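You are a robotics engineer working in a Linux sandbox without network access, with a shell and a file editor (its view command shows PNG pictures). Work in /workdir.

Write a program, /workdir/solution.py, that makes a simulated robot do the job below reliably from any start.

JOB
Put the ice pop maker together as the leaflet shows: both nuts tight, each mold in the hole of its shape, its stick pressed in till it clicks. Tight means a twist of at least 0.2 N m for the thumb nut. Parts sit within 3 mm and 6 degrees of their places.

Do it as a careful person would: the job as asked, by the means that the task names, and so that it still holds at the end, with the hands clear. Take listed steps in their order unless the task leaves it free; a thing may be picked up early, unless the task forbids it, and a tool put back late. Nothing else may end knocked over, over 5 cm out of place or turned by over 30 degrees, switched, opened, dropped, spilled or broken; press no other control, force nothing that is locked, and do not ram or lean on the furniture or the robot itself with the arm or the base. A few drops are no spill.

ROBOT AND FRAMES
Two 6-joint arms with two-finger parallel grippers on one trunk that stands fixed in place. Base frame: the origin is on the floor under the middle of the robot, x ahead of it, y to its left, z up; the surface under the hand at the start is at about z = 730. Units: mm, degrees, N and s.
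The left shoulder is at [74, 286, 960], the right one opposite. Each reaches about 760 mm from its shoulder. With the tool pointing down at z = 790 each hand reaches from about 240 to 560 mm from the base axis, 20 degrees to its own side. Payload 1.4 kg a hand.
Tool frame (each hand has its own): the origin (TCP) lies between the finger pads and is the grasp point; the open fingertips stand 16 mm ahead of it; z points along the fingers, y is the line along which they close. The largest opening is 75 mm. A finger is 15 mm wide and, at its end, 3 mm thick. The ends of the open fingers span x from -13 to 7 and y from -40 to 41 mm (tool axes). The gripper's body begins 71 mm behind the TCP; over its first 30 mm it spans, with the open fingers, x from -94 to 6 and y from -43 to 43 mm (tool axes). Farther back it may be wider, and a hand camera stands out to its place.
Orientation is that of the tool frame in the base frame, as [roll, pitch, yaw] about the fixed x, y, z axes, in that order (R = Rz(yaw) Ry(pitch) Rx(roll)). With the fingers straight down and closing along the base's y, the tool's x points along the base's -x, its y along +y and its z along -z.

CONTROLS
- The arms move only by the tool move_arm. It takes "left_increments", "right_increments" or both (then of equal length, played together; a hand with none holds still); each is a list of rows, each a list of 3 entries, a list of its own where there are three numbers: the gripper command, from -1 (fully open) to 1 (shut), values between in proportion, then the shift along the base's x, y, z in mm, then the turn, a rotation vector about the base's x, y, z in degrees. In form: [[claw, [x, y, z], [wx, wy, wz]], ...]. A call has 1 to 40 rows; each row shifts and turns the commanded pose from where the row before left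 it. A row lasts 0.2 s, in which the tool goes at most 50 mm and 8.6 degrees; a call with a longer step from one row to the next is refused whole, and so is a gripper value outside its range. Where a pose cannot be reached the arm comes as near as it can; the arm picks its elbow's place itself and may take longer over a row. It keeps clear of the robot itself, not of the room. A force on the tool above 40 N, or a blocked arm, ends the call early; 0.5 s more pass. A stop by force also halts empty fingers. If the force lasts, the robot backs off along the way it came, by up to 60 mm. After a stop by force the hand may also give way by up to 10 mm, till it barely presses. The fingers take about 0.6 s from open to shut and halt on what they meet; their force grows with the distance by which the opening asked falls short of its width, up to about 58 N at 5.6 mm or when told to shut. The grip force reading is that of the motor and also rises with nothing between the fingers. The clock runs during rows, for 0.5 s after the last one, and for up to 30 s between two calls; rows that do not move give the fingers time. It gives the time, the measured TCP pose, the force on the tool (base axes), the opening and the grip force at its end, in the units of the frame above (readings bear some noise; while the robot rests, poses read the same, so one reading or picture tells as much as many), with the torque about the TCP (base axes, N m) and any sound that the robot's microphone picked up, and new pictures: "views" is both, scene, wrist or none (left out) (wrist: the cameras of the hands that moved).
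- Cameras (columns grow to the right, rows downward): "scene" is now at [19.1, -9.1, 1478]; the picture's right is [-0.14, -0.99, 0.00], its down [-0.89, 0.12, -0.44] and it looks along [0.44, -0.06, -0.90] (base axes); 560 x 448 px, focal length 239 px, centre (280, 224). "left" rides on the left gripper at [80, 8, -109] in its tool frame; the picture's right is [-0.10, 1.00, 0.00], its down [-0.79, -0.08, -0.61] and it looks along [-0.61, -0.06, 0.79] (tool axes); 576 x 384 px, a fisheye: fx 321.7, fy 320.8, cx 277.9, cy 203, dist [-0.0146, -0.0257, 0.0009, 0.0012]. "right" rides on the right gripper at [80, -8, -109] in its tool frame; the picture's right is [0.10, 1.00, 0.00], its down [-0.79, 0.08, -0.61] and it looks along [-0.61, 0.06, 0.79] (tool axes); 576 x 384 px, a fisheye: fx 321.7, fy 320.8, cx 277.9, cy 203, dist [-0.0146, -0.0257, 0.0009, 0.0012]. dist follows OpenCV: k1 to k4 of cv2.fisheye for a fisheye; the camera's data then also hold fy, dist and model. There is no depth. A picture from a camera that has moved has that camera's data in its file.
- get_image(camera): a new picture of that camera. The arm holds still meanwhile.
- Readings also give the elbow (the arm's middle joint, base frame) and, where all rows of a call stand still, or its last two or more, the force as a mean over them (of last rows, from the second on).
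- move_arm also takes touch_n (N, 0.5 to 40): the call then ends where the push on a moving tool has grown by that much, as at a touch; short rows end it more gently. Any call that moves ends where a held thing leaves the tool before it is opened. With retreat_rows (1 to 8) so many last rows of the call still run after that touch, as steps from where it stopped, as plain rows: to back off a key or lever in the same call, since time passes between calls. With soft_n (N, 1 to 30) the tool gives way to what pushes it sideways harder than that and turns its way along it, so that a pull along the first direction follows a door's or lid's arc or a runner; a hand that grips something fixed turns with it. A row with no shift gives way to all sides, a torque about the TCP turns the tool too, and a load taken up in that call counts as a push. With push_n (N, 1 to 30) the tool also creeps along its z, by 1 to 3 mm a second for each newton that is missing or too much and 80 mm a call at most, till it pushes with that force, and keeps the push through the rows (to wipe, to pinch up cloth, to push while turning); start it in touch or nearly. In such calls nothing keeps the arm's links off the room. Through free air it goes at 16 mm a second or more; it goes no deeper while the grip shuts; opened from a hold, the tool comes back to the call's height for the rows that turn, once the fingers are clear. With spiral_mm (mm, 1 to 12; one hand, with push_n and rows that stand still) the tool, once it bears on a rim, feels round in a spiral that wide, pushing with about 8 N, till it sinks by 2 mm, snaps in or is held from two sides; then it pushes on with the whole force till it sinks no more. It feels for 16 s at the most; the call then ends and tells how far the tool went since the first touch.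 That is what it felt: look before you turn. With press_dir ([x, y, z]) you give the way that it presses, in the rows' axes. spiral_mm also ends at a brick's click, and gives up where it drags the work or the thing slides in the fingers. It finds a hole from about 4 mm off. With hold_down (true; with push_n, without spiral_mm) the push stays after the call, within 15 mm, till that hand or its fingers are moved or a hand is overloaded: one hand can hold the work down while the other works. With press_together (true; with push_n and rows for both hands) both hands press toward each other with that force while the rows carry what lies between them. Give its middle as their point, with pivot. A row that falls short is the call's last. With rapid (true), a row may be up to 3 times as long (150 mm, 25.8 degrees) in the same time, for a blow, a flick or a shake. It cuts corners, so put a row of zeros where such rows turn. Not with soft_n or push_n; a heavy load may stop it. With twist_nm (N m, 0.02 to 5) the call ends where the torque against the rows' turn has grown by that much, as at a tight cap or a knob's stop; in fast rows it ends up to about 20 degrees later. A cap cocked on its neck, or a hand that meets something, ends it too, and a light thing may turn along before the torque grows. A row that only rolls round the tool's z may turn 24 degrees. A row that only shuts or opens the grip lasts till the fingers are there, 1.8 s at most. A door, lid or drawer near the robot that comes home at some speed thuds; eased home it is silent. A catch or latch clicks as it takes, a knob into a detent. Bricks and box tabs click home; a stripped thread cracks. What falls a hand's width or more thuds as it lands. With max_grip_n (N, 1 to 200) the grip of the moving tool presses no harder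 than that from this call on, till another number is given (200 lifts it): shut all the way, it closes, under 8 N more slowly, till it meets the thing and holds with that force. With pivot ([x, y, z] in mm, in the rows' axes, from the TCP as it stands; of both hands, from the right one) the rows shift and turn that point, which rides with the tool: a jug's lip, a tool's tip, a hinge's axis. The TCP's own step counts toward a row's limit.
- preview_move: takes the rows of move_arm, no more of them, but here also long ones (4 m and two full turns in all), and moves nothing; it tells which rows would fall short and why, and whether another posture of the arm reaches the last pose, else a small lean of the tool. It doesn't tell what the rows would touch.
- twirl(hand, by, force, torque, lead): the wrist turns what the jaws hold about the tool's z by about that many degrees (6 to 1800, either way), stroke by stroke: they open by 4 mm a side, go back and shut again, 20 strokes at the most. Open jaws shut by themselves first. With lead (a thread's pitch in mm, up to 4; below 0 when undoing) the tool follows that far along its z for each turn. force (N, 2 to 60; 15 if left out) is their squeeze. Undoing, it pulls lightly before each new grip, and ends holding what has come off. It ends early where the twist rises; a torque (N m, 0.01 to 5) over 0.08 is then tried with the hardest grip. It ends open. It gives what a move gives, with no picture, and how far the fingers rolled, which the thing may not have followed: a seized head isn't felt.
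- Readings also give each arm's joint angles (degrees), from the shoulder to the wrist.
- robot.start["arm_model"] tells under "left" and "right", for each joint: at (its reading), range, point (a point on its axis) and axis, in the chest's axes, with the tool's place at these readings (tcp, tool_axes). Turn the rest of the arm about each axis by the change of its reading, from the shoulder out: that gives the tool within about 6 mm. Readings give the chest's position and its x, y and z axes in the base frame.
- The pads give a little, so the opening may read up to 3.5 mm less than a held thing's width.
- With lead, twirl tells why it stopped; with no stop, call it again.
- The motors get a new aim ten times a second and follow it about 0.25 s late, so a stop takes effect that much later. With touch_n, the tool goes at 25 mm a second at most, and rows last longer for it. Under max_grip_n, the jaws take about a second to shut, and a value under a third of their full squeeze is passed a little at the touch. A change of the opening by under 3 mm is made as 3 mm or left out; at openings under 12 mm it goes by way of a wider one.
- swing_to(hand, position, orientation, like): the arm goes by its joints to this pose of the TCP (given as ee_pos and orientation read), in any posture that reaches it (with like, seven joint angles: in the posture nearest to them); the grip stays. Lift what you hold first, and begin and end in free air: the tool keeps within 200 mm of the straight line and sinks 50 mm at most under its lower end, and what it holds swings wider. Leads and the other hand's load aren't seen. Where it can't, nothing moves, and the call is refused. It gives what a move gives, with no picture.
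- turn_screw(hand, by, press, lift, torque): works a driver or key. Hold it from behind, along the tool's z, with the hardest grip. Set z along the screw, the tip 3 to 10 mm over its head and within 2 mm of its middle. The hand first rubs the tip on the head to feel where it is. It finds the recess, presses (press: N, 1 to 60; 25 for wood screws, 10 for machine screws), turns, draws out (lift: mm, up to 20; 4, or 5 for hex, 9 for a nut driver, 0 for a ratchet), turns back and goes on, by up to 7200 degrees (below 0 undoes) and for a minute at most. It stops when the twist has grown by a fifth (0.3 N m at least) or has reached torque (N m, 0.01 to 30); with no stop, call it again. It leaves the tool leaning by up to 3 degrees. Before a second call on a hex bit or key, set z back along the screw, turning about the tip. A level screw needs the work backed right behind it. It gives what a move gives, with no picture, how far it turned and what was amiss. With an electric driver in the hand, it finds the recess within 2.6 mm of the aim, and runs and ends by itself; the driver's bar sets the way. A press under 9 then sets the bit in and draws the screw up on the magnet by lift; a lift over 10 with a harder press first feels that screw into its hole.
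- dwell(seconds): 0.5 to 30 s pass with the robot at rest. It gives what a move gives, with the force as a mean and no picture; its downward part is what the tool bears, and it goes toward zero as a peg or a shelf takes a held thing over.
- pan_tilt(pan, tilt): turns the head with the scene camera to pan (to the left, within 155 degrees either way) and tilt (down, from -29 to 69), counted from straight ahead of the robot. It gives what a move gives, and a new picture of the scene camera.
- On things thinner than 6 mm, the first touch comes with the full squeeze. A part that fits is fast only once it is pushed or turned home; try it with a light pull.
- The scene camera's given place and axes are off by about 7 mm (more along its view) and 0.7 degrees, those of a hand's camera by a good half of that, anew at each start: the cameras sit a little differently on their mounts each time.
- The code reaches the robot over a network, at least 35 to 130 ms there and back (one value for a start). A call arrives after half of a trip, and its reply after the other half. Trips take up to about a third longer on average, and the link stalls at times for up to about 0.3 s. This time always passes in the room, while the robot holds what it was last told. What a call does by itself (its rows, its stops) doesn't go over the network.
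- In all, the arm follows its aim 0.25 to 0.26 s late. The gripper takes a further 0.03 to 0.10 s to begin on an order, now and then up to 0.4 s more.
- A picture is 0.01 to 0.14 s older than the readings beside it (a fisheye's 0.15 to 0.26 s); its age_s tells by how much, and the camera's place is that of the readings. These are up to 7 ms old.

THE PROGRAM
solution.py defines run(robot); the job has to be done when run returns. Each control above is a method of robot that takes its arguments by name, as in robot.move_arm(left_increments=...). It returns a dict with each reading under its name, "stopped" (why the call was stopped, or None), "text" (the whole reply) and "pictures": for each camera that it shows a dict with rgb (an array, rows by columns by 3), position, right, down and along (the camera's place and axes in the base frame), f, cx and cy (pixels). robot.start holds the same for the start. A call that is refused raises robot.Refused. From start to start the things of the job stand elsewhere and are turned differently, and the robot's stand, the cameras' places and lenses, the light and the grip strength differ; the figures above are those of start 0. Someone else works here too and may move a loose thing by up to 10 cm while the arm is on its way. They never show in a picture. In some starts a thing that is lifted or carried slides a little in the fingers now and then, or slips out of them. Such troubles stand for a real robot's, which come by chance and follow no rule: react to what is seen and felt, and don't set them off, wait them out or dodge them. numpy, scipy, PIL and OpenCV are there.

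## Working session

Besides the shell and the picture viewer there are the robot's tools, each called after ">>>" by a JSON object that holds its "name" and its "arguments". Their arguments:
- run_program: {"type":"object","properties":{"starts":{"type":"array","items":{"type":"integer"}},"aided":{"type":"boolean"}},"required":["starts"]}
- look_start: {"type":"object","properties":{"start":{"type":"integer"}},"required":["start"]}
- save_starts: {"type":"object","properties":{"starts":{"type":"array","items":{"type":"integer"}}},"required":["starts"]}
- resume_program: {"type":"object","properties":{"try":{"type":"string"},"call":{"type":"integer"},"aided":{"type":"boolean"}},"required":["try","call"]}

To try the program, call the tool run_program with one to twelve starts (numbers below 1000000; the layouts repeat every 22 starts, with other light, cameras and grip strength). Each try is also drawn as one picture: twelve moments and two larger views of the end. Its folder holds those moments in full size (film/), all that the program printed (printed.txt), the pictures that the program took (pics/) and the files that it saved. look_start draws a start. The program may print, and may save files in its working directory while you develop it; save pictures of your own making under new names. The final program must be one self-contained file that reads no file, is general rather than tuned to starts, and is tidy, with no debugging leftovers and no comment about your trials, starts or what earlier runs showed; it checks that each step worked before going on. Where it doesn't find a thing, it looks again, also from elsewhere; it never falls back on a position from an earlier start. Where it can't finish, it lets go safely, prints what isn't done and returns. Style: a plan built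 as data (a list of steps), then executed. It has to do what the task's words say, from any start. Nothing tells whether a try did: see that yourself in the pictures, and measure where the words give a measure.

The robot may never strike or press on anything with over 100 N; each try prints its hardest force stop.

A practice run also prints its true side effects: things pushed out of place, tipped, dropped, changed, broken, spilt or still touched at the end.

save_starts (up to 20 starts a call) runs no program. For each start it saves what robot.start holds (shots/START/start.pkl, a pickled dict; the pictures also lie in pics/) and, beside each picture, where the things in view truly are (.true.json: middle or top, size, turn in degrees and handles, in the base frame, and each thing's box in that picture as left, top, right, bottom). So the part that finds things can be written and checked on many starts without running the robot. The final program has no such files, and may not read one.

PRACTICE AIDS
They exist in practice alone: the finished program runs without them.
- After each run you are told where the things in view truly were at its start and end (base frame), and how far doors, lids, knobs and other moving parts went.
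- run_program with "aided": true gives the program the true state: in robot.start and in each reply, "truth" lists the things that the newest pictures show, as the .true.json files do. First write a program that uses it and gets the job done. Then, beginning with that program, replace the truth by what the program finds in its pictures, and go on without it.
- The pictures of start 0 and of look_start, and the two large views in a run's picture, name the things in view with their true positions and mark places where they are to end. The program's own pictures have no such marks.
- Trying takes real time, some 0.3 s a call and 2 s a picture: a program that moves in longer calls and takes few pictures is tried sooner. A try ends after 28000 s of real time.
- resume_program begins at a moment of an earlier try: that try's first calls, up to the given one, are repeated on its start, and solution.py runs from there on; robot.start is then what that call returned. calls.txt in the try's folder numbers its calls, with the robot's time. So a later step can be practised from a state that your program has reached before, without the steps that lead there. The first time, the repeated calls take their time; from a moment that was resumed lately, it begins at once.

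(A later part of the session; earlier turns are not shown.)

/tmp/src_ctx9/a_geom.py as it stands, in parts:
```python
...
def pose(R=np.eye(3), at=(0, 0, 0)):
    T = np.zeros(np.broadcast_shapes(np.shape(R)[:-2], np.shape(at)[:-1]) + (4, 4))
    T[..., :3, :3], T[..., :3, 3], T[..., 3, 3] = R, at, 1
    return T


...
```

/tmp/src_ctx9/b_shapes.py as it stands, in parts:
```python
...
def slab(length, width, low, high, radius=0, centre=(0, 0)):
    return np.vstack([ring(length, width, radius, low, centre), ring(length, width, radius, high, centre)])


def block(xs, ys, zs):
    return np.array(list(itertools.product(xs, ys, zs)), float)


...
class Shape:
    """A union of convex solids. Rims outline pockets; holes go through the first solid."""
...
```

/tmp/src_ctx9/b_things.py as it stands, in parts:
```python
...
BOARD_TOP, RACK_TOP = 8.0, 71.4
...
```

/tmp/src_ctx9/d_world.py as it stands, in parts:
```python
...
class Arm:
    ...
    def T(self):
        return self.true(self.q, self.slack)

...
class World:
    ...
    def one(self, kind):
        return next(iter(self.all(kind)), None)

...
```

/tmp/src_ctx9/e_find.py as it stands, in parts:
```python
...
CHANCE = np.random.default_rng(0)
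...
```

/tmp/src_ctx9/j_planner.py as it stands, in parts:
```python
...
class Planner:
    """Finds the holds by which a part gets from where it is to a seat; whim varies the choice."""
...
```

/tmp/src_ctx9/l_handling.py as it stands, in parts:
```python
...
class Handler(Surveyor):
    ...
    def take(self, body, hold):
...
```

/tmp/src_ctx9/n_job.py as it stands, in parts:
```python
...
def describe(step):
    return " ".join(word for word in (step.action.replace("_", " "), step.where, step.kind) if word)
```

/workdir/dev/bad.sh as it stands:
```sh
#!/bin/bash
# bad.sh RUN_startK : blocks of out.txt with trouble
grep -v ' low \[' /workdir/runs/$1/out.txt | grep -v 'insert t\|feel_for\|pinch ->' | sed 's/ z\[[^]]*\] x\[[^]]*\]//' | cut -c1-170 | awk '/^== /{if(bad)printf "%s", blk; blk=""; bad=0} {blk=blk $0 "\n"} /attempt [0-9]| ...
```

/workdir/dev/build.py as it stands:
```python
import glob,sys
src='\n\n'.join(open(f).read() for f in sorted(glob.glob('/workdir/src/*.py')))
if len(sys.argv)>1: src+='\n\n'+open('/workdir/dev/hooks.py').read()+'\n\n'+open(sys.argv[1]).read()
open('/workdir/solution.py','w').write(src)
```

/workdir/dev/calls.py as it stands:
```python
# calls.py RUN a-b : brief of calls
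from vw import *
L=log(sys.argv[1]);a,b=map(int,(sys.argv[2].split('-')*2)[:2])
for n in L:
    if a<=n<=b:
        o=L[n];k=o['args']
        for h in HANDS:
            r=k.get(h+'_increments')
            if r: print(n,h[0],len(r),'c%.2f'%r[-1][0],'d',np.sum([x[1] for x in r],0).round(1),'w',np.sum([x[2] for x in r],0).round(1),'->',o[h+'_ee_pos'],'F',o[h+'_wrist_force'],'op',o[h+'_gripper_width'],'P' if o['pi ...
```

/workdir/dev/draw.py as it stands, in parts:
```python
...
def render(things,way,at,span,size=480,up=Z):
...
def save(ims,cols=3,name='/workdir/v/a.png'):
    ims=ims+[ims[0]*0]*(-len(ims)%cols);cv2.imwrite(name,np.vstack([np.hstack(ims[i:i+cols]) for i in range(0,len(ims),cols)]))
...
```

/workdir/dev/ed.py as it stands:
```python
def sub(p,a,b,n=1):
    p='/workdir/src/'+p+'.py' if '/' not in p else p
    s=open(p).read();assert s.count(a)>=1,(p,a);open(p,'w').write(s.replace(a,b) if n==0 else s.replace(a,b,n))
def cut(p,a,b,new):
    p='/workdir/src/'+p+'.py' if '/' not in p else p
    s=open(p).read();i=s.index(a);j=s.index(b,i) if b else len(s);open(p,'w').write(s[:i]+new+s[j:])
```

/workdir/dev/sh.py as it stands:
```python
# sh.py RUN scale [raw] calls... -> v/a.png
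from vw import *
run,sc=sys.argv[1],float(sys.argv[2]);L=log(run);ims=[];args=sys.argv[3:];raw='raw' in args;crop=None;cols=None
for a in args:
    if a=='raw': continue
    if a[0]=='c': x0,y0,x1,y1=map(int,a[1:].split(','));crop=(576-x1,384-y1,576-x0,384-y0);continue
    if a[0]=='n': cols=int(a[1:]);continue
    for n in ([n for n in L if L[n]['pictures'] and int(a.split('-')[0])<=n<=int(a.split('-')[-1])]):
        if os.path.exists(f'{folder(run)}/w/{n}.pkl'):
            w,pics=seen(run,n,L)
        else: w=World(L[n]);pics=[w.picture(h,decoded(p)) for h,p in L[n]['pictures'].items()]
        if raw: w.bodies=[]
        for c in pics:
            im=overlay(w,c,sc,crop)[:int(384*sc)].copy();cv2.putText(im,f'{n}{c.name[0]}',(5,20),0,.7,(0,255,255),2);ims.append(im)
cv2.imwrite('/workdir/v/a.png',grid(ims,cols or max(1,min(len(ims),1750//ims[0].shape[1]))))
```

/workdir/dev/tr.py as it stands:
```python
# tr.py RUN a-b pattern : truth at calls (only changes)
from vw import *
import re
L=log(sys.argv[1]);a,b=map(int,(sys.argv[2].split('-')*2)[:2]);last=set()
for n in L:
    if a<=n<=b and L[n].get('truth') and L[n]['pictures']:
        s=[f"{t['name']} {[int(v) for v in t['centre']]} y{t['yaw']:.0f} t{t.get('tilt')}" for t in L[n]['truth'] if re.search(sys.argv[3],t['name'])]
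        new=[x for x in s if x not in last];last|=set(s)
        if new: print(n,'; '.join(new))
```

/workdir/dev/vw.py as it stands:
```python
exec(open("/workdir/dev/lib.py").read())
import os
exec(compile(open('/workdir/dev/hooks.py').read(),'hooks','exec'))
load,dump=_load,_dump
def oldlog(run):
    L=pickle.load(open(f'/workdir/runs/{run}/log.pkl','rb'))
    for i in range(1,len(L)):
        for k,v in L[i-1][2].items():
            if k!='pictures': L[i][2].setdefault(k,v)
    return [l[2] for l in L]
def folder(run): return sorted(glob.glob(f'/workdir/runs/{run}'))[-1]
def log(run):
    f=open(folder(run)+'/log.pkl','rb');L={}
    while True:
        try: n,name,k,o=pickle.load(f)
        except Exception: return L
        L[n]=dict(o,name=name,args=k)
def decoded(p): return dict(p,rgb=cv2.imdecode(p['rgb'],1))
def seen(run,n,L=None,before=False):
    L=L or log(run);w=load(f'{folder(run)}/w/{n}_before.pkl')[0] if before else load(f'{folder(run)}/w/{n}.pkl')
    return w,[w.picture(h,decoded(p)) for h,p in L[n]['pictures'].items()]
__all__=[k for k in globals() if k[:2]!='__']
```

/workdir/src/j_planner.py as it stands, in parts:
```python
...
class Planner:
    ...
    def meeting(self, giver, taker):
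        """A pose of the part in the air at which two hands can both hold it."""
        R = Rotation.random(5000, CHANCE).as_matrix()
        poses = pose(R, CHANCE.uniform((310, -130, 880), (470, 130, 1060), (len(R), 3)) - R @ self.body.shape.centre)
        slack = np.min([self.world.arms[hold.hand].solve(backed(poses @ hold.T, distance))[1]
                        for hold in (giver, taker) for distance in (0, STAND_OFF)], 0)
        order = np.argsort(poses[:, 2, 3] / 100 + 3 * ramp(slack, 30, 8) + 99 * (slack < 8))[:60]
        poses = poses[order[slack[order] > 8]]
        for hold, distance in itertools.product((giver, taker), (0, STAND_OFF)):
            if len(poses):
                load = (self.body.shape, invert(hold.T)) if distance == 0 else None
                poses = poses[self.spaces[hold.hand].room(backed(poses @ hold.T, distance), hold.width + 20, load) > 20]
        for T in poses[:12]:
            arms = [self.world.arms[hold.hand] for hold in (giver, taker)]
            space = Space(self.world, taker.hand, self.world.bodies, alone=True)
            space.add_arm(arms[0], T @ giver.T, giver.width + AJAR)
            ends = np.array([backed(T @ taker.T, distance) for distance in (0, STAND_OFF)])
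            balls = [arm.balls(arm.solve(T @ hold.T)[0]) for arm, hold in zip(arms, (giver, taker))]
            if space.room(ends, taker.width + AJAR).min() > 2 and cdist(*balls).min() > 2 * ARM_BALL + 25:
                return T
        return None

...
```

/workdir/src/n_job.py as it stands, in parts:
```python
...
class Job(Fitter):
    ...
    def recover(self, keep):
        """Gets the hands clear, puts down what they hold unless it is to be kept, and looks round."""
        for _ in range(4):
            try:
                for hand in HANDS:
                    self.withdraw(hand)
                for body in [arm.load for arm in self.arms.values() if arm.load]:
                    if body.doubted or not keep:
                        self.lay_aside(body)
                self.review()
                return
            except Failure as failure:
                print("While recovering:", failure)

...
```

```bash
cd /workdir/dev; PYTHONPATH=. python3 /tmp/e1.py; export OMP_NUM_THREADS=1 OPENBLAS_NUM_THREADS=1; (V=1 timeout 560 python3 dry.py 14 16 0 > /tmp/d1.txt 2>&1 &) ; V=1 timeout 560 python3 dry.py 3 17 21 > /tmp/d2.txt 2>&1; sleep 5; cat /tmp/d1.txt /tmp/d2.txt | grep -v 'mold:\|stand:\|plate:\|survey\|inspect\|draw near' | cut -c1-170
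```

```text
layout 14
  stand up sticks: lw10t65c15.8A over rw11t78c0.1 >rack t15 (135s) | 
  screw right nut: rw25t1c0.0 sweep58 | 
  screw left nut: rw25t14c0.3 shelf lw25t0c0.6 sweep58 | 
  plug far round stick: rw11t30c0.2 >roun t30 Prt20 | 
  plug far square stick: rw11t45c1.6 >squa t45 Plt20 | 
  plug far flat stick: rw52t46c6.8 >flat t45 Plt15 | 
  plug near round stick: rw3t14c0.6 over lw11t81c0.4 >roun t15 Plt20 | 
  plug near square stick: lw10t4c1.2 over rw11t62c0.6 >squa t30 Plt20 | 
  plug near flat stick: rw21t5c5.2A over lw52t65c4.1 >flat t45 Prt20 (18s) | 
  LEFT [] cpu 248 sim 901
layout 16
  stand up sticks:  (18s) | 
  screw right nut: rw25t3c0.2 sweep59 | 
  screw left nut: rw25t2c0.3 sweep58 | 
  plug far round stick: rw11t15c0.2 >roun t15 Prt5 | 
  plug far square stick: rw11t14c1.8 over lw3t74c0.4 over rw11t78c0.4 >squa t15 Prt5 (38s) | 
  plug far flat stick: rw11t15c0.2 >flat t15 Prt10 | 
  plug near round stick: rw11t15c0.2 >roun t15 Prt20 | 
  plug near square stick: rw10t83c10.8A over lw11t57c1.1 >squa t45 Prt20 (22s) | 
  plug near flat stick: rw10t18c0.6 over lw52t92c1.0 over rw11t59c0.8 >flat t15 Prt20 | 
  LEFT [] cpu 122 sim 848
layout 0
  stand up sticks:  (30s) | 
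  screw right nut: rw25t1c0.3 sweep59 (17s) | 
  screw left nut: rw25t29c3.4A shelf lw25t0c1.0 sweep58 (27s) | 
  plug far round stick: rw11t16c4.5A over lw3t87c0.4 over rw11t75c0.4 >roun t15 Prt10 (51s) | 
  plug far square stick: rw11t30c0.2 >squa t30 Prt15 (26s) | 
layout 3
  stand up sticks: lw3t78c5.1A over rw11t75c0.3 >rack t15 (73s) | 
  screw right nut: rw25t19c0.3 sweep58 | 
  screw left nut: rw25t46c2.4 shelf lw25t0c0.9 sweep59 | 
  plug far round stick: rw11t30c0.3 >roun t30 Prt10 | 
  plug far square stick: rw21t31c1.4 >squa t30 Prt15 | 
  plug far flat stick: rw11t30c0.3 >flat t30 Prt15 | 
  plug near round stick: rw3t17c1.0 over lw11t76c0.4 >roun t15 Prt20 | 
  plug near square stick: rw10t18c0.7 over lw11t71c0.6 >squa t30 Prt20 | 
  plug near flat stick: rw11t15c1.1 >flat t15 Prt20 | 
  LEFT [] cpu 151 sim 865
layout 17
  stand up sticks: lw10t67c5.5A over rw11t88c0.1 >rack t0 (126s) | 
  screw right nut: rw25t3c0.2 sweep59 (19s) | 
  screw left nut: rw25t15c2.6A shelf lw25t0c0.6 sweep59 (16s) | 
  plug far round stick: rw11t15c0.1 >roun t15 Prt5 (19s) | 
  plug far square stick: rw21t15c1.4 >squa t15 Prt10 | 
  plug far flat stick: rw11t30c0.2 >flat t30 Plt15 | 
  plug near round stick: rw3t17c5.8A over lw11t64c0.3 >roun t15 Plt20 (21s) | 
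  plug near square stick: rw11t14c2.8 over lw3t71c0.4 over rw11t70c0.3 >squa t15 Prt20 (16s) | 
  plug near flat stick: rw11t15c0.2 >flat t15 Prt20 | 
  LEFT [] cpu 244 sim 879
layout 21
  stand up sticks:  (19s) | 
  screw right nut: rw25t3c0.4 sweep59 (20s) | 
  screw left nut: rw18t2c3.7A over lw25t56c2.8 sweep58 (22s) | 
  plug far round stick: rw11t15c0.2 >roun t15 Prt5 | 
  plug far square stick: rw11t15c0.2 >squa t15 Prt10 | 
  plug far flat stick: rw11t15c0.2 >flat t15 Prt10 (15s) | 
  plug near round stick: rw3t16c6.3A over lw11t88c0.3 >roun t15 Prt20 (16s) | 
  plug near square stick: rw11t15c0.2 >squa t15 Prt20 | 
  plug near flat stick: rw3t84c4.4A over lw11t44c2.5 >flat t30 Prt20 (20s) | 
  LEFT [] cpu 145 sim 796
```

```bash
cd /workdir/dev; cat draw.py | head -60; sed -n 1,101p ../src/b_things.py | sed -n '1,20p;36,75p'
```

```text
# draw(things, eye, at, span): painter's rendering of (shape,T) pairs
from vw import *
COL=dict(red=(60,60,230),yellow=(40,220,240),green=(70,190,70),white=(235,235,235),sky=(240,200,140),wood=(130,190,225),blue=(220,90,30),dark=(80,80,80))
def render(things,way,at,span,size=480,up=Z):
    way=unit(np.array(way,float));right=unit(np.cross(way,up if abs(way[2])<.99 else X));down=np.cross(way,right)
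    u=(np.arange(size)+.5)/size-.5
    O=at+span*(u[None,:,None]*right+u[:,None,None]*down)-way*900;O=O.reshape(-1,3)
    zb=np.full(len(O),np.inf);im=np.full((len(O),3),60.)
    for shape,T in things:
        o=apply(invert(T),O);d=T[:3,:3].T@way
        for s in shape.solids:
            c=s.centre-o;i=np.flatnonzero((c*c).sum(1)-(c@d)**2<s.radius**2)
            if not len(i): continue
            sl=s.normals@d;sl=np.where(abs(sl)<1e-9,1e-9,sl);cut=-(o[i]@s.normals.T+s.offsets)/sl
            en=np.where(sl<0,cut,-np.inf);k=en.argmax(1);en=en.max(1);le=np.where(sl>0,cut,np.inf).min(1)
            h=(en<le)&(en<zb[i]);zb[i[h]]=en[h];n=s.normals[k[h]]@T[:3,:3].T
            im[i[h]]=np.array(COL[shape.colour])*(.55+.45*abs(n@unit(np.array([.3,.5,.8]))))[:,None]
    z=np.minimum(zb,2000).reshape(size,size).astype(np.float32);e=abs(cv2.Laplacian(z,cv2.CV_32F))>4
    im=im.reshape(size,size,3);im[e]*=.3
    return im.astype(np.uint8)
def things_of(w): return [(b.shape,b.T) for b in w.bodies]
def hand_things(T,op): return [(s,T@l) for s,l,_ in hand_pieces(op)]
def save(ims,cols=3,name='/workdir/v/a.png'):
    ims=ims+[ims[0]*0]*(-len(ims)%cols);cv2.imwrite(name,np.vstack([np.hstack(ims[i:i+cols]) for i in range(0,len(ims),cols)]))
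if __name__=='__main__':
    ims=[]
    for n in sys.argv[1:]:
        w=load(f'worlds/{n}.pkl');im=render(things_of(w),-Z,w.one('rack').T[:3,3]+(-30,30,0),500);cv2.putText(im,n,(10,30),0,1,(255,255,255),2);ims.append(im)
    save(ims)
# ------------------------------------------------------------------ the things and the robot

TABLE = 730.0
FORMS = {"round": ("red", 40, 40, 20), "square": ("yellow", 36, 36, 8), "flat": ("green", 48, 26, 8)}
HOLES = [(form, side * np.array([x, 43.0, 0])) for form, x in (("round", 66), ("square", 0), ("flat", -66))
         for side in (1, -1)]
STUD_X, SOCKET_FLOOR, SOCKET_TOP, STAND_TOP, STUD_TOP, PLATE_TOP = 118.0, 20.0, 35.0, 71.0, 88.0, 5.0
COLLAR, MOLD_TOP, PLUG, CAP, STICK_TOP, NUT_TOP = 72.2, 89.0, 55.4, 62.4, 108.0, 18.5
BOARD_TOP, RACK_TOP = 8.0, 71.4
RACK_HOLES = [np.array([x, y, RACK_TOP]) for x in (-75, 0, 75) for y in (15, 90)]


def section(form, grown, z, centre=(0, 0)):
    length, width, radius = FORMS[form][1:]
    return ring(length + 2 * grown, width + 2 * grown, radius + grown, z, centre)


def loft(form, *levels):
    return np.vstack([section(form, grown, z) for grown, z in levels])

def plate_shape():
    return Shape("white", [slab(272, 154, 0, PLATE_TOP, 12), slab(47, 11, PLATE_TOP, 22.5)],
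                 rims=[ring(6.8, 6.8, 3.4, PLATE_TOP, (x, 0)) for x in (STUD_X, -STUD_X)],
                 holes=[section(form, 0.5, PLATE_TOP, at) for form, at in HOLES], step=4)


def base_shape():
    body = [ring(280 - 2 * inset, 160 - 2 * inset, max(7 - inset, 0.5), z)
            for inset, low in ((0, 9), (1.2, 4.5), (4.5, 1.2), (9, 0)) for z in (low, 22.5 - low)]
    sockets = [(x, 0) for x in (STUD_X, -STUD_X)]
    return Shape("sky", [np.vstack(body)] + [slab(21, 65, 22.5, SOCKET_TOP, 0, at) for at in sockets],
                 rims=[ring(14, 58, 0, SOCKET_TOP, at) for at in sockets])


def rack_shape():
    solids = [slab(288.5, 269, 0, BOARD_TOP), block((-110, 110), (-20, 125), (RACK_TOP - 4.5, RACK_TOP))]
    solids += [block((102 * end, 110 * end), (-20, 125), (BOARD_TOP, RACK_TOP - 4.5)) for end in (1, -1)]
    solids += [slab(66.8, 22.5, BOARD_TOP, 20.4, 0, (x, -80)) for x in (0, 95)]
    return Shape("wood", solids, rims=[ring(14.6, 14.6, 7.3, RACK_TOP, at) for at in RACK_HOLES], step=5)


SHAPES = {
    "base": base_shape(),
    "plate": plate_shape(),
    "rack": rack_shape(),
    "board": Shape("wood", [slab(288.5, 278.5, 0, BOARD_TOP)]
                   + [slab(10, 120, BOARD_TOP, 20, 0, (x, 65)) for x in (100, -100)], step=5),
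    "leaflet": Shape("white", [np.vstack([block((0, 4), (-210, 210), (2,)), block((157, 161), (-210, 210), (260,))])],
                     step=10),
    "platform": Shape("dark", [block((-80, 162), (-432, 432), (794, 859))], step=10,
                      fitted=lambda points: (points[:, 0] > 161) & (abs(points[:, 1]) < 400)),
    "stand": Shape("white", [slab(12.1, 56, 0, STAND_TOP), slab(5, 5, STAND_TOP, STUD_TOP, 2.5)]),
    "nut": Shape("blue", [slab(25, 25, 0, NUT_TOP, 12.5)]),
    **{form + " mold": mold_shape(form) for form in FORMS},
    **{form + " stick": stick_shape(form) for form in FORMS},
}
FIXTURES = ("leaflet", "platform")
PARTS = [kind for kind in SHAPES if kind not in ("base", "rack", "board", "plate", *FIXTURES)]
SHAPES["assembly"] = Shape("white", [slab(272, 154, 22, 96, 12), slab(184, 130, 96, 158, 12)], step=8)
```

```bash
cd /workdir/dev; cat > t74.py <<'EOF'
from draw import *
ims=[]
for n in sys.argv[1:]:
    w=load(f'worlds/{n}.pkl');r=w.one('rack')
    noroof=Shape('wood',[slab(288.5,269,0,BOARD_TOP)]+[block((102*e,110*e),(-20,125),(BOARD_TOP,RACK_TOP-4.5)) for e in (1,-1)]+[slab(66.8,22.5,BOARD_TOP,20.4,0,(x,-80)) for x in (0,95)]+[block((-110,110),(y,y+1),(66,67)) for y in (-20,124)])
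    th=[(noroof if b is r else b.shape,b.T) for b in w.bodies]
    im=render(th,-Z,r.T[:3,3]+(-30,10,0),420,size=280);cv2.putText(im,f'{n} x{r.T[0,3]:.0f} y{r.T[1,3]:.0f}',(5,15),0,.45,(255,255,255),1);ims.append(im)
save(ims,6)
EOF
python3 t74.py $(seq 0 21)
```

```text
(no output)
```

View /workdir/v/a.png

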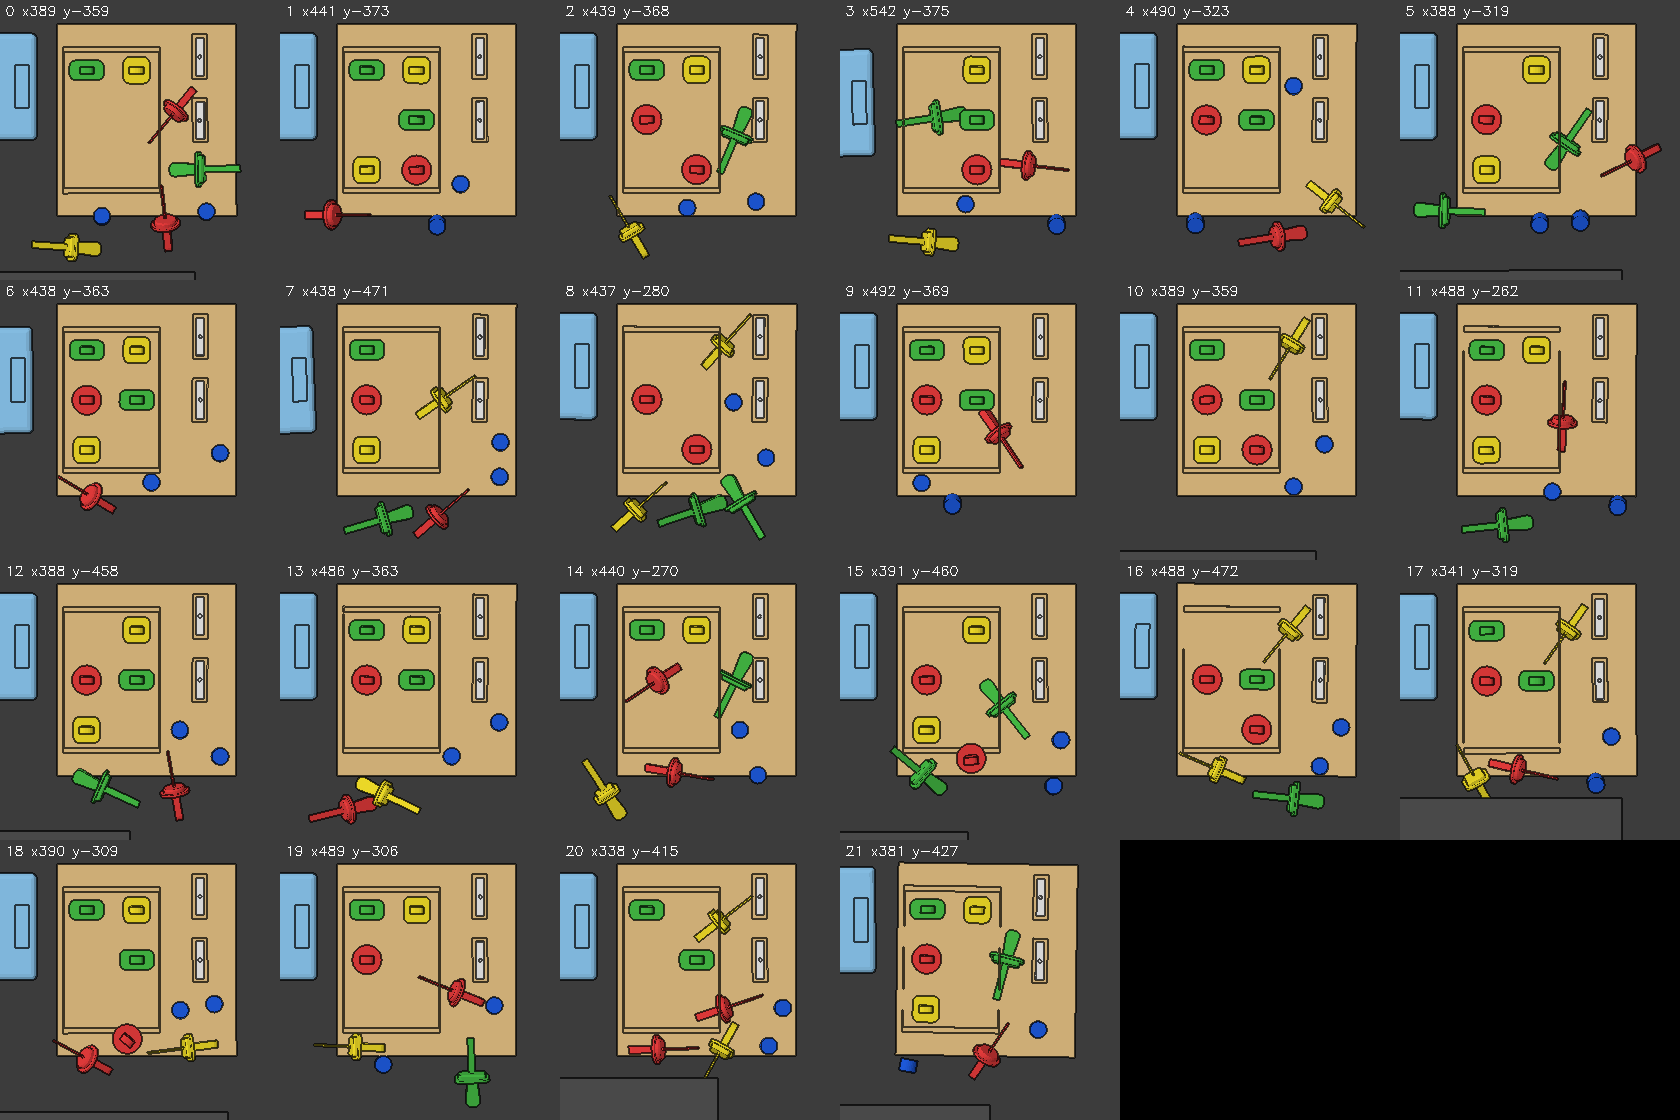

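```bash
cd /workdir/dev; cat > /tmp/e2.py <<'EOF'
from ed import *
sub('n_job','''            except Failure as failure:
                print("While recovering:", failure)''','''            except Exception as failure:
                print("While recovering:", failure)''')
sub('n_job','''        except Failure as failure:
            print(f"{describe(step)}, attempt''','''        except Exception as failure:
            print(f"{describe(step)}, attempt''')
sub('j_planner','''        R = Rotation.random(5000, CHANCE).as_matrix()
        poses = pose(R, CHANCE.uniform((310, -130, 880), (470, 130, 1060), (len(R), 3)) - R @ self.body.shape.centre)
''','''        R, near = Rotation.random(5000, CHANCE).as_matrix(), max(self.world.table[0, 0] + 60, 310)
        spots = CHANCE.uniform((near, -130, 880), (max(near + 90, 470), 130, 1060), (len(R), 3))
        poses = pose(R, spots - R @ self.body.shape.centre)
''')
EOF
PYTHONPATH=. python3 /tmp/e2.py; cat >> hooks.py <<'EOF'
def _loud(name):
    f=getattr(Job,name)
    def g(s,*a,**k):
        try: return f(s,*a,**k)
        except Failure: raise
        except Exception: print(_tb.format_exc());raise
    setattr(Job,name,g)
for _n in 'survey draw_near stand_up place screw plug inspect withdraw lay_aside review'.split(): _loud(_n)
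_wo=Planner.way_out
def _wo2(s):
    r=_wo(s);print('  [0] way_out',r and (len(r),np.round(r[-1])));return r
Planner.way_out=_wo2
EOF
cat xall.py; cd ..; python3 dev/build.py dev/xall.py
```

```text
@guarded
def run(robot):
    carry_on(Job(_Robot(robot)))
```

>>> {"name": "run_program", "arguments": {"starts": [16,10,7,8,11,20], "aided": true}}

```text
start 16: the program ran to its end; ended at 1956 s after 1005 calls; force stops 0; side effects: none; picture: runs/030_start16/film.png
truly, at the start (base frame, mm): freezer base middle [540.0, -165.0, 747.0], turned -90.0 degrees; end stand middle [490.0, -550.0, 782.0], turned -90.0 degrees; end stand middle [585.0, -550.0, 782.0], turned -90.0 degrees; mold plate middle [490.0, 210.0, 761.0], turned 0.0 degrees; round mold middle [400.0, 100.0, 782.0], turned 0.0 degrees; round mold middle [400.0, 38.0, 782.0], turned 0.0 degrees; square mold middle [490.0, 100.0, 782.0], turned 0.0 degrees; square mold middle [490.0, 38.0, 782.0], turned 0.0 degrees; flat mold middle [580.0, 100.0, 782.0], turned 0.0 degrees; flat mold middle [580.0, 38.0, 782.0], turned 0.0 degrees; thumb nut middle [360.0, -550.0, 747.0], turned 152.0 degrees; thumb nut middle [419.0, -582.0, 747.0], turned 50.0 degrees; round pop stick middle [490.0, -380.0, 800.0], turned -90.0 degrees; round pop stick middle [415.0, -455.0, 800.0], turned -90.0 degrees; square pop stick middle [561.0, -499.0, 760.0], turned -39.0 degrees; square pop stick middle [358.0, -388.0, 760.0], turned -113.0 degrees
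truly, at the end (base frame, mm): freezer base middle [440.0, -159.0, 747.0], turned -84.0 degrees; end stand middle [429.0, -41.0, 794.0], turned -85.0 degrees; end stand middle [452.0, -276.0, 794.0], turned -85.0 degrees; mold plate middle [440.0, -159.0, 831.0], turned -84.0 degrees; round mold middle [391.0, -98.0, 797.0], turned -10.0 degrees; round mold middle [490.0, -220.0, 797.0], turned -46.0 degrees; square mold middle [397.0, -163.0, 797.0], turned -85.0 degrees; square mold middle [483.0, -154.0, 797.0], turned 6.0 degrees; flat mold middle [476.0, -88.0, 797.0], turned -84.0 degrees; flat mold middle [405.0, -228.0, 797.0], turned 96.0 degrees; thumb nut middle [429.0, -41.0, 834.0], turned 11.0 degrees; thumb nut middle [452.0, -276.0, 834.0], turned -117.0 degrees; round pop stick middle [490.0, -220.0, 834.0], turned 95.0 degrees; round pop stick middle [391.0, -98.0, 834.0], turned 96.0 degrees; square pop stick middle [576.0, -502.0, 760.0], turned 6.0 degrees; square pop stick middle [483.0, -154.0, 834.0], turned 97.0 degrees
left ['plug near square stick', 'inspect'] fails 7 t 1955.7

start 10: the program ran to its end; ended at 1766 s after 950 calls; force stops 0; side effects: none; picture: runs/030_start10/film.png
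truly, at the start (base frame, mm): freezer base middle [440.0, -65.0, 747.0], turned -90.0 degrees; end stand middle [390.0, -450.0, 782.0], turned -90.0 degrees; end stand middle [485.0, -450.0, 782.0], turned -90.0 degrees; mold plate middle [390.0, 310.0, 761.0], turned 0.0 degrees; round mold middle [300.0, 200.0, 782.0], turned 0.0 degrees; round mold middle [300.0, 138.0, 782.0], turned 0.0 degrees; square mold middle [390.0, 200.0, 782.0], turned 0.0 degrees; square mold middle [390.0, 138.0, 782.0], turned 0.0 degrees; flat mold middle [480.0, 200.0, 782.0], turned 0.0 degrees; flat mold middle [480.0, 138.0, 782.0], turned 0.0 degrees; thumb nut middle [260.0, -410.0, 747.0], turned 58.0 degrees; thumb nut middle [324.0, -456.0, 747.0], turned 147.0 degrees; round pop stick middle [390.0, -280.0, 800.0], turned -90.0 degrees; round pop stick middle [315.0, -355.0, 800.0], turned -90.0 degrees; square pop stick middle [467.0, -402.0, 760.0], turned -32.0 degrees; square pop stick middle [315.0, -280.0, 800.0], turned -90.0 degrees
truly, at the end (base frame, mm): freezer base middle [440.0, -65.0, 747.0], turned -90.0 degrees; end stand middle [440.0, 53.0, 794.0], turned -91.0 degrees; end stand middle [440.0, -183.0, 794.0], turned -91.0 degrees; mold plate middle [440.0, -65.0, 831.0], turned -90.0 degrees; round mold middle [396.0, 2.0, 797.0], turned 60.0 degrees; round mold middle [483.0, -130.0, 797.0], turned -63.0 degrees; square mold middle [397.0, -65.0, 797.0], turned 0.0 degrees; square mold middle [483.0, -65.0, 797.0], turned -90.0 degrees; flat mold middle [482.0, 1.0, 797.0], turned -90.0 degrees; flat mold middle [397.0, -131.0, 797.0], turned -90.0 degrees; thumb nut middle [440.0, 53.0, 834.0], turned 53.0 degrees; thumb nut middle [440.0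, -183.0, 834.0], turned -57.0 degrees; round pop stick middle [396.0, 2.0, 834.0], turned -90.0 degrees; round pop stick middle [483.0, -130.0, 834.0], turned 90.0 degrees; square pop stick middle [397.0, -65.0, 834.0], turned 91.0 degrees; square pop stick middle [483.0, -65.0, 834.0], turned -92.0 degrees
left [] fails 0 t 1766.0

start 7: the program ran to its end; ended at 1728 s after 952 calls; force stops 0; side effects: none; picture: runs/030_start7/film.png
truly, at the start (base frame, mm): freezer base middle [465.0, -161.0, 747.0], turned -88.0 degrees; end stand middle [440.0, -550.0, 782.0], turned -90.0 degrees; end stand middle [535.0, -550.0, 782.0], turned -90.0 degrees; mold plate middle [440.0, 210.0, 761.0], turned 0.0 degrees; round mold middle [350.0, 100.0, 782.0], turned 0.0 degrees; round mold middle [316.0, 29.0, 782.0], turned 154.0 degrees; square mold middle [440.0, 100.0, 782.0], turned 0.0 degrees; square mold middle [440.0, 38.0, 782.0], turned 0.0 degrees; flat mold middle [530.0, 100.0, 782.0], turned 0.0 degrees; flat mold middle [530.0, 38.0, 782.0], turned 0.0 degrees; thumb nut middle [377.0, -581.0, 747.0], turned -161.0 degrees; thumb nut middle [325.0, -580.0, 747.0], turned -90.0 degrees; round pop stick middle [440.0, -380.0, 800.0], turned -90.0 degrees; round pop stick middle [271.0, -493.0, 754.0], turned 131.0 degrees; square pop stick middle [446.0, -499.0, 760.0], turned 125.0 degrees; square pop stick middle [365.0, -380.0, 800.0], turned -90.0 degrees
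truly, at the end (base frame, mm): freezer base middle [443.0, -157.0, 747.0], turned -83.0 degrees; end stand middle [429.0, -39.0, 794.0], turned -84.0 degrees; end stand middle [457.0, -274.0, 794.0], turned -84.0 degrees; mold plate middle [443.0, -157.0, 831.0], turned -83.0 degrees; round mold middle [392.0, -97.0, 797.0], turned -58.0 degrees; round mold middle [494.0, -218.0, 797.0], turned 115.0 degrees; square mold middle [401.0, -162.0, 797.0], turned -83.0 degrees; square mold middle [486.0, -152.0, 797.0], turned 8.0 degrees; flat mold middle [408.0, -228.0, 797.0], turned -83.0 degrees; flat mold middle [478.0, -86.0, 797.0], turned 97.0 degrees; thumb nut middle [429.0, -39.0, 834.0], turned 26.0 degrees; thumb nut middle [457.0, -274.0, 834.0], turned 72.0 degrees; round pop stick middle [494.0, -218.0, 834.0], turned -84.0 degrees; round pop stick middle [392.0, -97.0, 834.0], turned 98.0 degrees; square pop stick middle [401.0, -162.0, 834.0], turned -85.0 degrees; square pop stick middle [486.0, -152.0, 834.0], turned 97.0 degrees
left [] fails 0 t 1727.5

start 8: the program ran to its end; ended at 1749 s after 915 calls; force stops 0; side effects: none; picture: runs/030_start8/film.png
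truly, at the start (base frame, mm): freezer base middle [490.0, 35.0, 747.0], turned -90.0 degrees; end stand middle [440.0, -350.0, 782.0], turned -90.0 degrees; end stand middle [535.0, -350.0, 782.0], turned -90.0 degrees; mold plate middle [440.0, 410.0, 761.0], turned 0.0 degrees; round mold middle [350.0, 300.0, 782.0], turned 0.0 degrees; round mold middle [350.0, 238.0, 782.0], turned 0.0 degrees; square mold middle [440.0, 300.0, 782.0], turned 0.0 degrees; square mold middle [421.0, 220.0, 782.0], turned -73.0 degrees; flat mold middle [530.0, 300.0, 782.0], turned 0.0 degrees; flat mold middle [530.0, 238.0, 782.0], turned 0.0 degrees; thumb nut middle [353.0, -359.0, 747.0], turned -146.0 degrees; thumb nut middle [436.0, -310.0, 747.0], turned 97.0 degrees; round pop stick middle [440.0, -180.0, 800.0], turned -90.0 degrees; round pop stick middle [365.0, -255.0, 800.0], turned -90.0 degrees; square pop stick middle [281.0, -170.0, 752.0], turned 132.0 degrees; flat pop stick middle [272.0, -248.0, 750.0], turned 17.0 degrees
truly, at the end (base frame, mm): freezer base middle [452.0, 35.0, 747.0], turned -90.0 degrees; end stand middle [452.0, 153.0, 794.0], turned -91.0 degrees; mold plate middle [452.0, 35.0, 831.0], turned -89.0 degrees; round mold middle [496.0, -30.0, 797.0], turned -5.0 degrees; round mold middle [408.0, 102.0, 797.0], turned -29.0 degrees; square mold middle [410.0, 34.0, 797.0], turned 1.0 degrees; square mold middle [495.0, 36.0, 797.0], turned -90.0 degrees; flat mold middle [495.0, 101.0, 797.0], turned -88.0 degrees; flat mold middle [410.0, -31.0, 797.0], turned -90.0 degrees; thumb nut middle [453.0, -83.0, 834.0], turned 71.0 degrees; thumb nut middle [452.0, 153.0, 834.0], turned 155.0 degrees; round pop stick middle [496.0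, -30.0, 834.0], turned -89.0 degrees; round pop stick middle [408.0, 102.0, 834.0], turned -90.0 degrees; square pop stick middle [410.0, 34.0, 834.0], turned -90.0 degrees; square pop stick middle [495.0, 36.0, 834.0], turned -90.0 degrees; flat pop stick middle [495.0, 101.0, 834.0], turned 91.0 degrees
left [] fails 0 t 1748.5

start 11: the program ran to its end; ended at 1884 s after 996 calls; force stops 0; side effects: none; picture: runs/030_start11/film.png
truly, at the start (base frame, mm): freezer base middle [540.0, 35.0, 747.0], turned -90.0 degrees; end stand middle [490.0, -350.0, 782.0], turned -90.0 degrees; end stand middle [585.0, -350.0, 782.0], turned -90.0 degrees; mold plate middle [490.0, 410.0, 761.0], turned 0.0 degrees; round mold middle [400.0, 300.0, 782.0], turned 0.0 degrees; round mold middle [400.0, 238.0, 782.0], turned 0.0 degrees; square mold middle [490.0, 300.0, 782.0], turned 0.0 degrees; square mold middle [492.0, 219.0, 782.0], turned -98.0 degrees; flat mold middle [580.0, 300.0, 782.0], turned 0.0 degrees; flat mold middle [580.0, 238.0, 782.0], turned 0.0 degrees; thumb nut middle [353.0, -279.0, 747.0], turned -140.0 degrees; thumb nut middle [332.0, -377.0, 744.0], turned 115.0 degrees; round pop stick middle [490.0, -180.0, 800.0], turned -90.0 degrees; round pop stick middle [465.0, -295.0, 762.0], turned 177.0 degrees; square pop stick middle [565.0, -255.0, 800.0], turned -90.0 degrees; square pop stick middle [415.0, -180.0, 800.0], turned -90.0 degrees
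truly, at the end (base frame, mm): freezer base middle [442.0, 34.0, 747.0], turned -91.0 degrees; mold plate middle [443.0, 34.0, 831.0], turned -91.0 degrees; round mold middle [400.0, 100.0, 797.0], turned -32.0 degrees; round mold middle [485.0, -32.0, 797.0], turned -102.0 degrees; square mold middle [485.0, 33.0, 797.0], turned 0.0 degrees; square mold middle [400.0, 35.0, 797.0], turned -90.0 degrees; flat mold middle [486.0, 99.0, 797.0], turned -90.0 degrees; flat mold middle [400.0, -32.0, 797.0], turned -90.0 degrees; thumb nut middle [445.0, 152.0, 834.0], turned 140.0 degrees; thumb nut middle [441.0, -83.0, 834.0], turned -115.0 degrees; round pop stick middle [485.0, -32.0, 834.0], turned -88.0 degrees; round pop stick middle [400.0, 100.0, 834.0], turned -90.0 degrees; square pop stick middle [400.0, 35.0, 834.0], turned -89.0 degrees; square pop stick middle [485.0, 33.0, 834.0], turned -89.0 degrees; flat pop stick middle [400.0, -31.0, 834.0], turned -90.0 degrees; flat pop stick middle [486.0, 99.0, 834.0], turned 90.0 degrees
left [] fails 0 t 1883.8

start 20: the program ran to its end; ended at 1907 s after 962 calls; force stops 0; side effects: none; picture: runs/030_start20/film.png
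truly, at the start (base frame, mm): freezer base middle [390.0, -115.0, 747.0], turned -90.0 degrees; end stand middle [340.0, -500.0, 782.0], turned -90.0 degrees; end stand middle [435.0, -500.0, 782.0], turned -90.0 degrees; mold plate middle [340.0, 260.0, 761.0], turned 0.0 degrees; round mold middle [250.0, 150.0, 782.0], turned 0.0 degrees; round mold middle [250.0, 88.0, 782.0], turned 0.0 degrees; square mold middle [340.0, 150.0, 782.0], turned 0.0 degrees; square mold middle [340.0, 88.0, 782.0], turned 0.0 degrees; flat mold middle [430.0, 150.0, 782.0], turned 0.0 degrees; flat mold middle [430.0, 88.0, 782.0], turned 0.0 degrees; thumb nut middle [268.0, -534.0, 747.0], turned -159.0 degrees; thumb nut middle [211.0, -513.0, 747.0], turned 74.0 degrees; round pop stick middle [270.0, -454.0, 762.0], turned 109.0 degrees; round pop stick middle [206.0, -355.0, 762.0], turned 92.0 degrees; square pop stick middle [200.0, -438.0, 760.0], turned -29.0 degrees; square pop stick middle [404.0, -446.0, 760.0], turned 128.0 degrees
truly, at the end (base frame, mm): freezer base middle [390.0, -115.0, 747.0], turned -90.0 degrees; end stand middle [390.0, -233.0, 794.0], turned -91.0 degrees; mold plate middle [390.0, -116.0, 831.0], turned -90.0 degrees; round mold middle [347.0, -51.0, 797.0], turned -59.0 degrees; round mold middle [433.0, -182.0, 797.0], turned -94.0 degrees; square mold middle [347.0, -116.0, 797.0], turned 0.0 degrees; square mold middle [433.0, -116.0, 797.0], turned -90.0 degrees; flat mold middle [433.0, -49.0, 797.0], turned -90.0 degrees; flat mold middle [347.0, -181.0, 797.0], turned -90.0 degrees; thumb nut middle [390.0, -233.0, 834.0], turned 57.0 degrees; thumb nut middle [390.0, 3.0, 834.0], turned -23.0 degrees; round pop stick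 middle [433.0, -182.0, 834.0], turned -89.0 degrees; round pop stick middle [347.0, -51.0, 834.0], turned -90.0 degrees; square pop stick middle [347.0, -116.0, 834.0], turned -89.0 degrees; square pop stick middle [433.0, -116.0, 834.0], turned -91.0 degrees; flat pop stick middle [348.0, -181.0, 834.0], turned 90.0 degrees
left [] fails 1 t 1906.8
```

```bash
cd /workdir; dev/bad.sh 030_start16; dev/bad.sh 030_start20; grep -h 'way_out\|askew' runs/030_start{10,7,8,11,20}/out.txt | grep -v '(1, ' | cut -c1-150
```

```text
== [808] t=1537.2 cpu=136 plug near square stick #0
  [808] pinch square stick at [ 559. -502.  761.] right w10 z40 t80 c9.5 askew exit [ -7. -42.  59.]
  [0] way_out (12, array([  0., -21.,  59.]))
plug near square stick, attempt 1: the square stick is caught on its way out
  [833] find_again square stick [ 563.2 -500.7  770.1] sup 0.00/0
== [841] t=1607.2 cpu=155 plug near square stick #1
  [841] pinch square stick at [ 565. -496.  762.] right w40 z64 t16 c13.0 askew exit [  0. -56.  59.]
  [847] stopped: stopped in row 1 (right hand): the held thing left the tool; the commanded pose is now the measured one
plug near square stick, attempt 2: the square stick is not between the fingers
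== [947] t=1795.0 cpu=181 plug near square stick #2
  [947] pinch square stick at [ 565. -495.  762.] right w11 z100 t31 c15.7 askew exit [-56. -63.  59.]
plug near square stick, attempt 3: the square stick is not between the fingers
== [960] t=1832.0 cpu=197 plug near square stick #3
  [960] pinch square stick at [ 565. -495.  762.] right w11 z100 t31 c12.4 askew exit [-56. -63.  59.]
plug near square stick, attempt 4: the square stick is not between the fingers
== [973] t=1864.3 cpu=213 plug near square stick #4
  [973] nudge square stick at [ 565. -495.  762.] right w6 z88 t23 c6.1 exit [-30.   0.   0.]
plug near square stick, attempt 5: the right hand does not get to the square stick
== [983] t=1889.5 cpu=224 plug near square stick #5
  [983] pinch square stick at [ 565. -495.  762.] right w11 z100 t31 c11.8 askew exit [-35. -70.  59.]
plug near square stick, attempt 6: the right hand does not get to the square stick
== [993] t=1918.1 cpu=240 plug near square stick #6
  [993] pinch square stick at [ 565. -495.  762.] right w11 z100 t31 c13.5 askew exit [  0. -56.  59.]
plug near square stick, attempt 7: the right hand does not get to the square stick
== [813] t=1631.2 cpu=199 plug near square stick #0
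  [813] pinch square stick at [ 198. -433.  760.] right w3 z24 t14 c5.7 askew exit [  0. -42.  59.]
  [0] way_out (15, array([  0., -42.,  59.]))
  [825] right hand out of reach, approached as far as the arm can row 1 (row 1: the arm would meet the robot's body; short by 4.0 mm and 0.0 degrees)
  [838] take -> sup 0.88/16 off plan [-0.7 -0.5 -1.3 -1.2  2.3 -0.8]
  [838] hand_over [327. -38. 986.]
  [840] pinch square stick at [328. -40. 989.] left w11 z82 t62 c0.5 exit None
plug near square stick, attempt 1: the square stick has moved
  [784] pinch square stick at [ 467. -392.  760.] right w10 z40 t82 c5.4 askew exit [ -7. -28.  59.]
  [0] way_out (19, array([ 63., -28.,  59.]))
  [0] way_out (15, array([  0., -56.,  59.]))
  [0] way_out (12, array([ 0., 14., 59.]))
  [0] way_out (13, array([ -7., -42.,  59.]))
  [831] pinch flat stick at [ 276. -332.  751.] right w52 z64 t19 c3.0 askew exit [ 0.  0. 75.]
  [781] pinch round stick at [ 464. -285.  762.] right w3 z24 t1 c7.1 askew exit [-14. -35.  59.]
  [0] way_out (12, array([-21., -28.,  59.]))
  [0] way_out (13, array([ 14., -56.,  59.]))
  [0] way_out (15, array([  0., -56.,  59.]))
  [743] pinch round stick at [ 205. -350.  762.] right w3 z10 t2 c6.8 askew exit [ 0.  0. 70.]
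  [813] pinch square stick at [ 198. -433.  760.] right w3 z24 t14 c5.7 askew exit [  0. -42.  59.]
  [0] way_out (15, array([  0., -42.,  59.]))
```

```bash
cd /workdir/dev; python3 calls.py 030_start16 809-834 | cut -c1-130; python3 sh.py 030_start16 0.75 n3 809-847 947-962 973-976; python3 tr.py 030_start16 808-1005 'square pop' | grep -v '834\]' | cut -c1-100
```

```text
809 r 29 c0.30 d [ 105.7 -429.3 -109.9] w [ 55.4 -16.6 -76.4] -> [484.6, -515.5, 815.3] F [0.3, 1.0, 1.9] op 27.1   
810 r 1 c0.30 d [0. 0. 0.] w [0. 0. 0.] -> [484.4, -515.4, 814.3] F [-1.0, 0.0, 0.7] op 27.1 P  
811 r 4 c0.30 d [ 23.9   9.  -14.7] w [ 0.6 -0.  -0.5] -> [508.3, -506.4, 800.0] F [-2.0, 1.6, 1.9] op 27.1   
812 r 2 c0.30 d [ 4.3  0.9 -3.6] w [ 0.1  0.1 -0.3] -> [512.5, -505.3, 795.8] F [-0.9, 1.0, 1.2] op 27.1   
813 r 7 c0.30 d [ 22.4   5.7 -11.8] w [-0.3 -0.5  0.1] -> [535.6, -499.7, 784.1] F [-1.4, 0.5, 0.6] op 27.1   
814 r 2 c0.30 d [-4.3 -2.8  1.2] w [ 0.3  0.3 -0.4] -> [533.1, -500.8, 783.1] F [0.2, -0.3, 0.6] op 27.1   
815 r 2 c1.00 d [0. 0. 0.] w [0. 0. 0.] -> [534.9, -501.0, 789.7] F [0.1, 0.1, 0.8] op 9.2   
816 r 1 c1.00 d [2.7 2.1 6.9] w [-0.9 -1.7  1.9] -> [534.4, -500.8, 790.3] F [0.2, -0.7, -0.5] op 9.2   
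817 r 1 c1.00 d [0. 0. 0.] w [0. 0. 0.] -> [534.5, -500.2, 789.5] F [-0.1, 1.0, -0.4] op 9.2 P  
818 r 1 c1.00 d [0.1 0.1 3.5] w [0. 0. 0.] -> [534.7, -499.8, 789.9] F [0.3, -0.4, -0.3] op 9.2   
819 r 1 c1.00 d [0.  0.1 2.1] w [-0.1 -0.2  0.1] -> [534.2, -500.0, 790.6] F [0.1, -1.5, -1.6] op 9.2   
820 r 1 c1.00 d [0.1 0.3 3.6] w [-0.1  0.  -0. ] -> [534.4, -499.9, 791.6] F [2.4, -2.1, -2.3] op 9.2   
821 r 1 c1.00 d [0.4 0.9 5.1] w [ 0.1 -0.4  0.2] -> [533.4, -498.3, 791.5] F [-0.3, -0.9, -1.4] op 9.2   
822 r 1 c1.00 d [1.1 0.7 6.5] w [ 0.1 -0.4  0.5] -> [531.9, -497.5, 792.2] F [2.5, -2.9, -5.4] op 8.9   
823 r 3 c1.00 d [  1.4 -11.2   9.5] w [ 0.3 -0.9 -0.2] -> [529.0, -506.8, 792.9] F [-1.8, 1.4, -4.7] op 8.9   
824 r 3 c1.00 d [ -9.    3.3 -27. ] w [-1.1  3.8 -0.2] -> [529.2, -506.4, 790.8] F [1.9, -2.1, -1.2] op 9.2   
825 r 3 c1.00 d [ 6.9  9.6 11.8] w [ 1.2 -2.4  0.2] -> [529.4, -503.2, 791.5] F [-0.1, -2.4, -1.9] op 9.2   
826 r 2 c1.00 d [5.6 3.4 6.6] w [ 0.3 -1.5  0.7] -> [532.7, -495.7, 792.2] F [0.8, -1.4, -5.2] op 8.9   
827 r 2 c1.00 d [-1.2 -6.1 -3.4] w [ 0.4 -0.5 -0.3] -> [532.2, -497.2, 791.4] F [-0.2, -0.2, -2.9] op 8.9   
828 r 1 c1.00 d [ 1.  -3.9 -3.3] w [-0.7  0.1 -0.9] -> [533.4, -499.1, 791.4] F [-1.0, 1.3, -1.5] op 9.2   
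829 r 1 c1.00 d [ 1.2 -0.5 -0.7] w [-1.1  0.5 -0.3] -> [535.0, -498.2, 791.3] F [-1.7, 1.1, -0.4] op 9.2   
830 r 1 c1.00 d [-1.   0.3 -3.8] w [-0.7  0.4 -0.3] -> [536.6, -498.2, 792.2] F [1.6, -1.4, -3.6] op 9.2   
831 r 2 c0.46 d [0. 0. 0.] w [0. 0. 0.] -> [538.0, -500.2, 792.9] F [0.8, -1.0, -0.6] op 20.5   
832 r 8 c0.46 d [-46.2 -13.1  20.7] w [-0.   0.6 -0.1] -> [496.6, -515.4, 819.5] F [0.8, -1.7, -1.4] op 20.5   
833 r 9 c0.46 d [-43.9 -10.7  23. ] w [-0.2  0.2  0.1] -> [452.8, -527.3, 842.4] F [0.7, -0.9, -1.2] op 20.5   
834 r 17 c0.46 d [-267.5   27.2  218.2] w [-35.1  57.3   8.2] -> [184.1, -499.6, 1060.2] F [-0.3, 1.5, -2.6] op 20.5   
810 square pop stick [561, -499, 760] y-39 t105
837 square pop stick [566, -490, 760] y-54 t105
852 square pop stick [580, -497, 759] y10 t93
962 square pop stick [580, -495, 758] y5 t90
975 square pop stick [581, -496, 758] y9 t90
995 square pop stick [584, -504, 760] y33 t104
```

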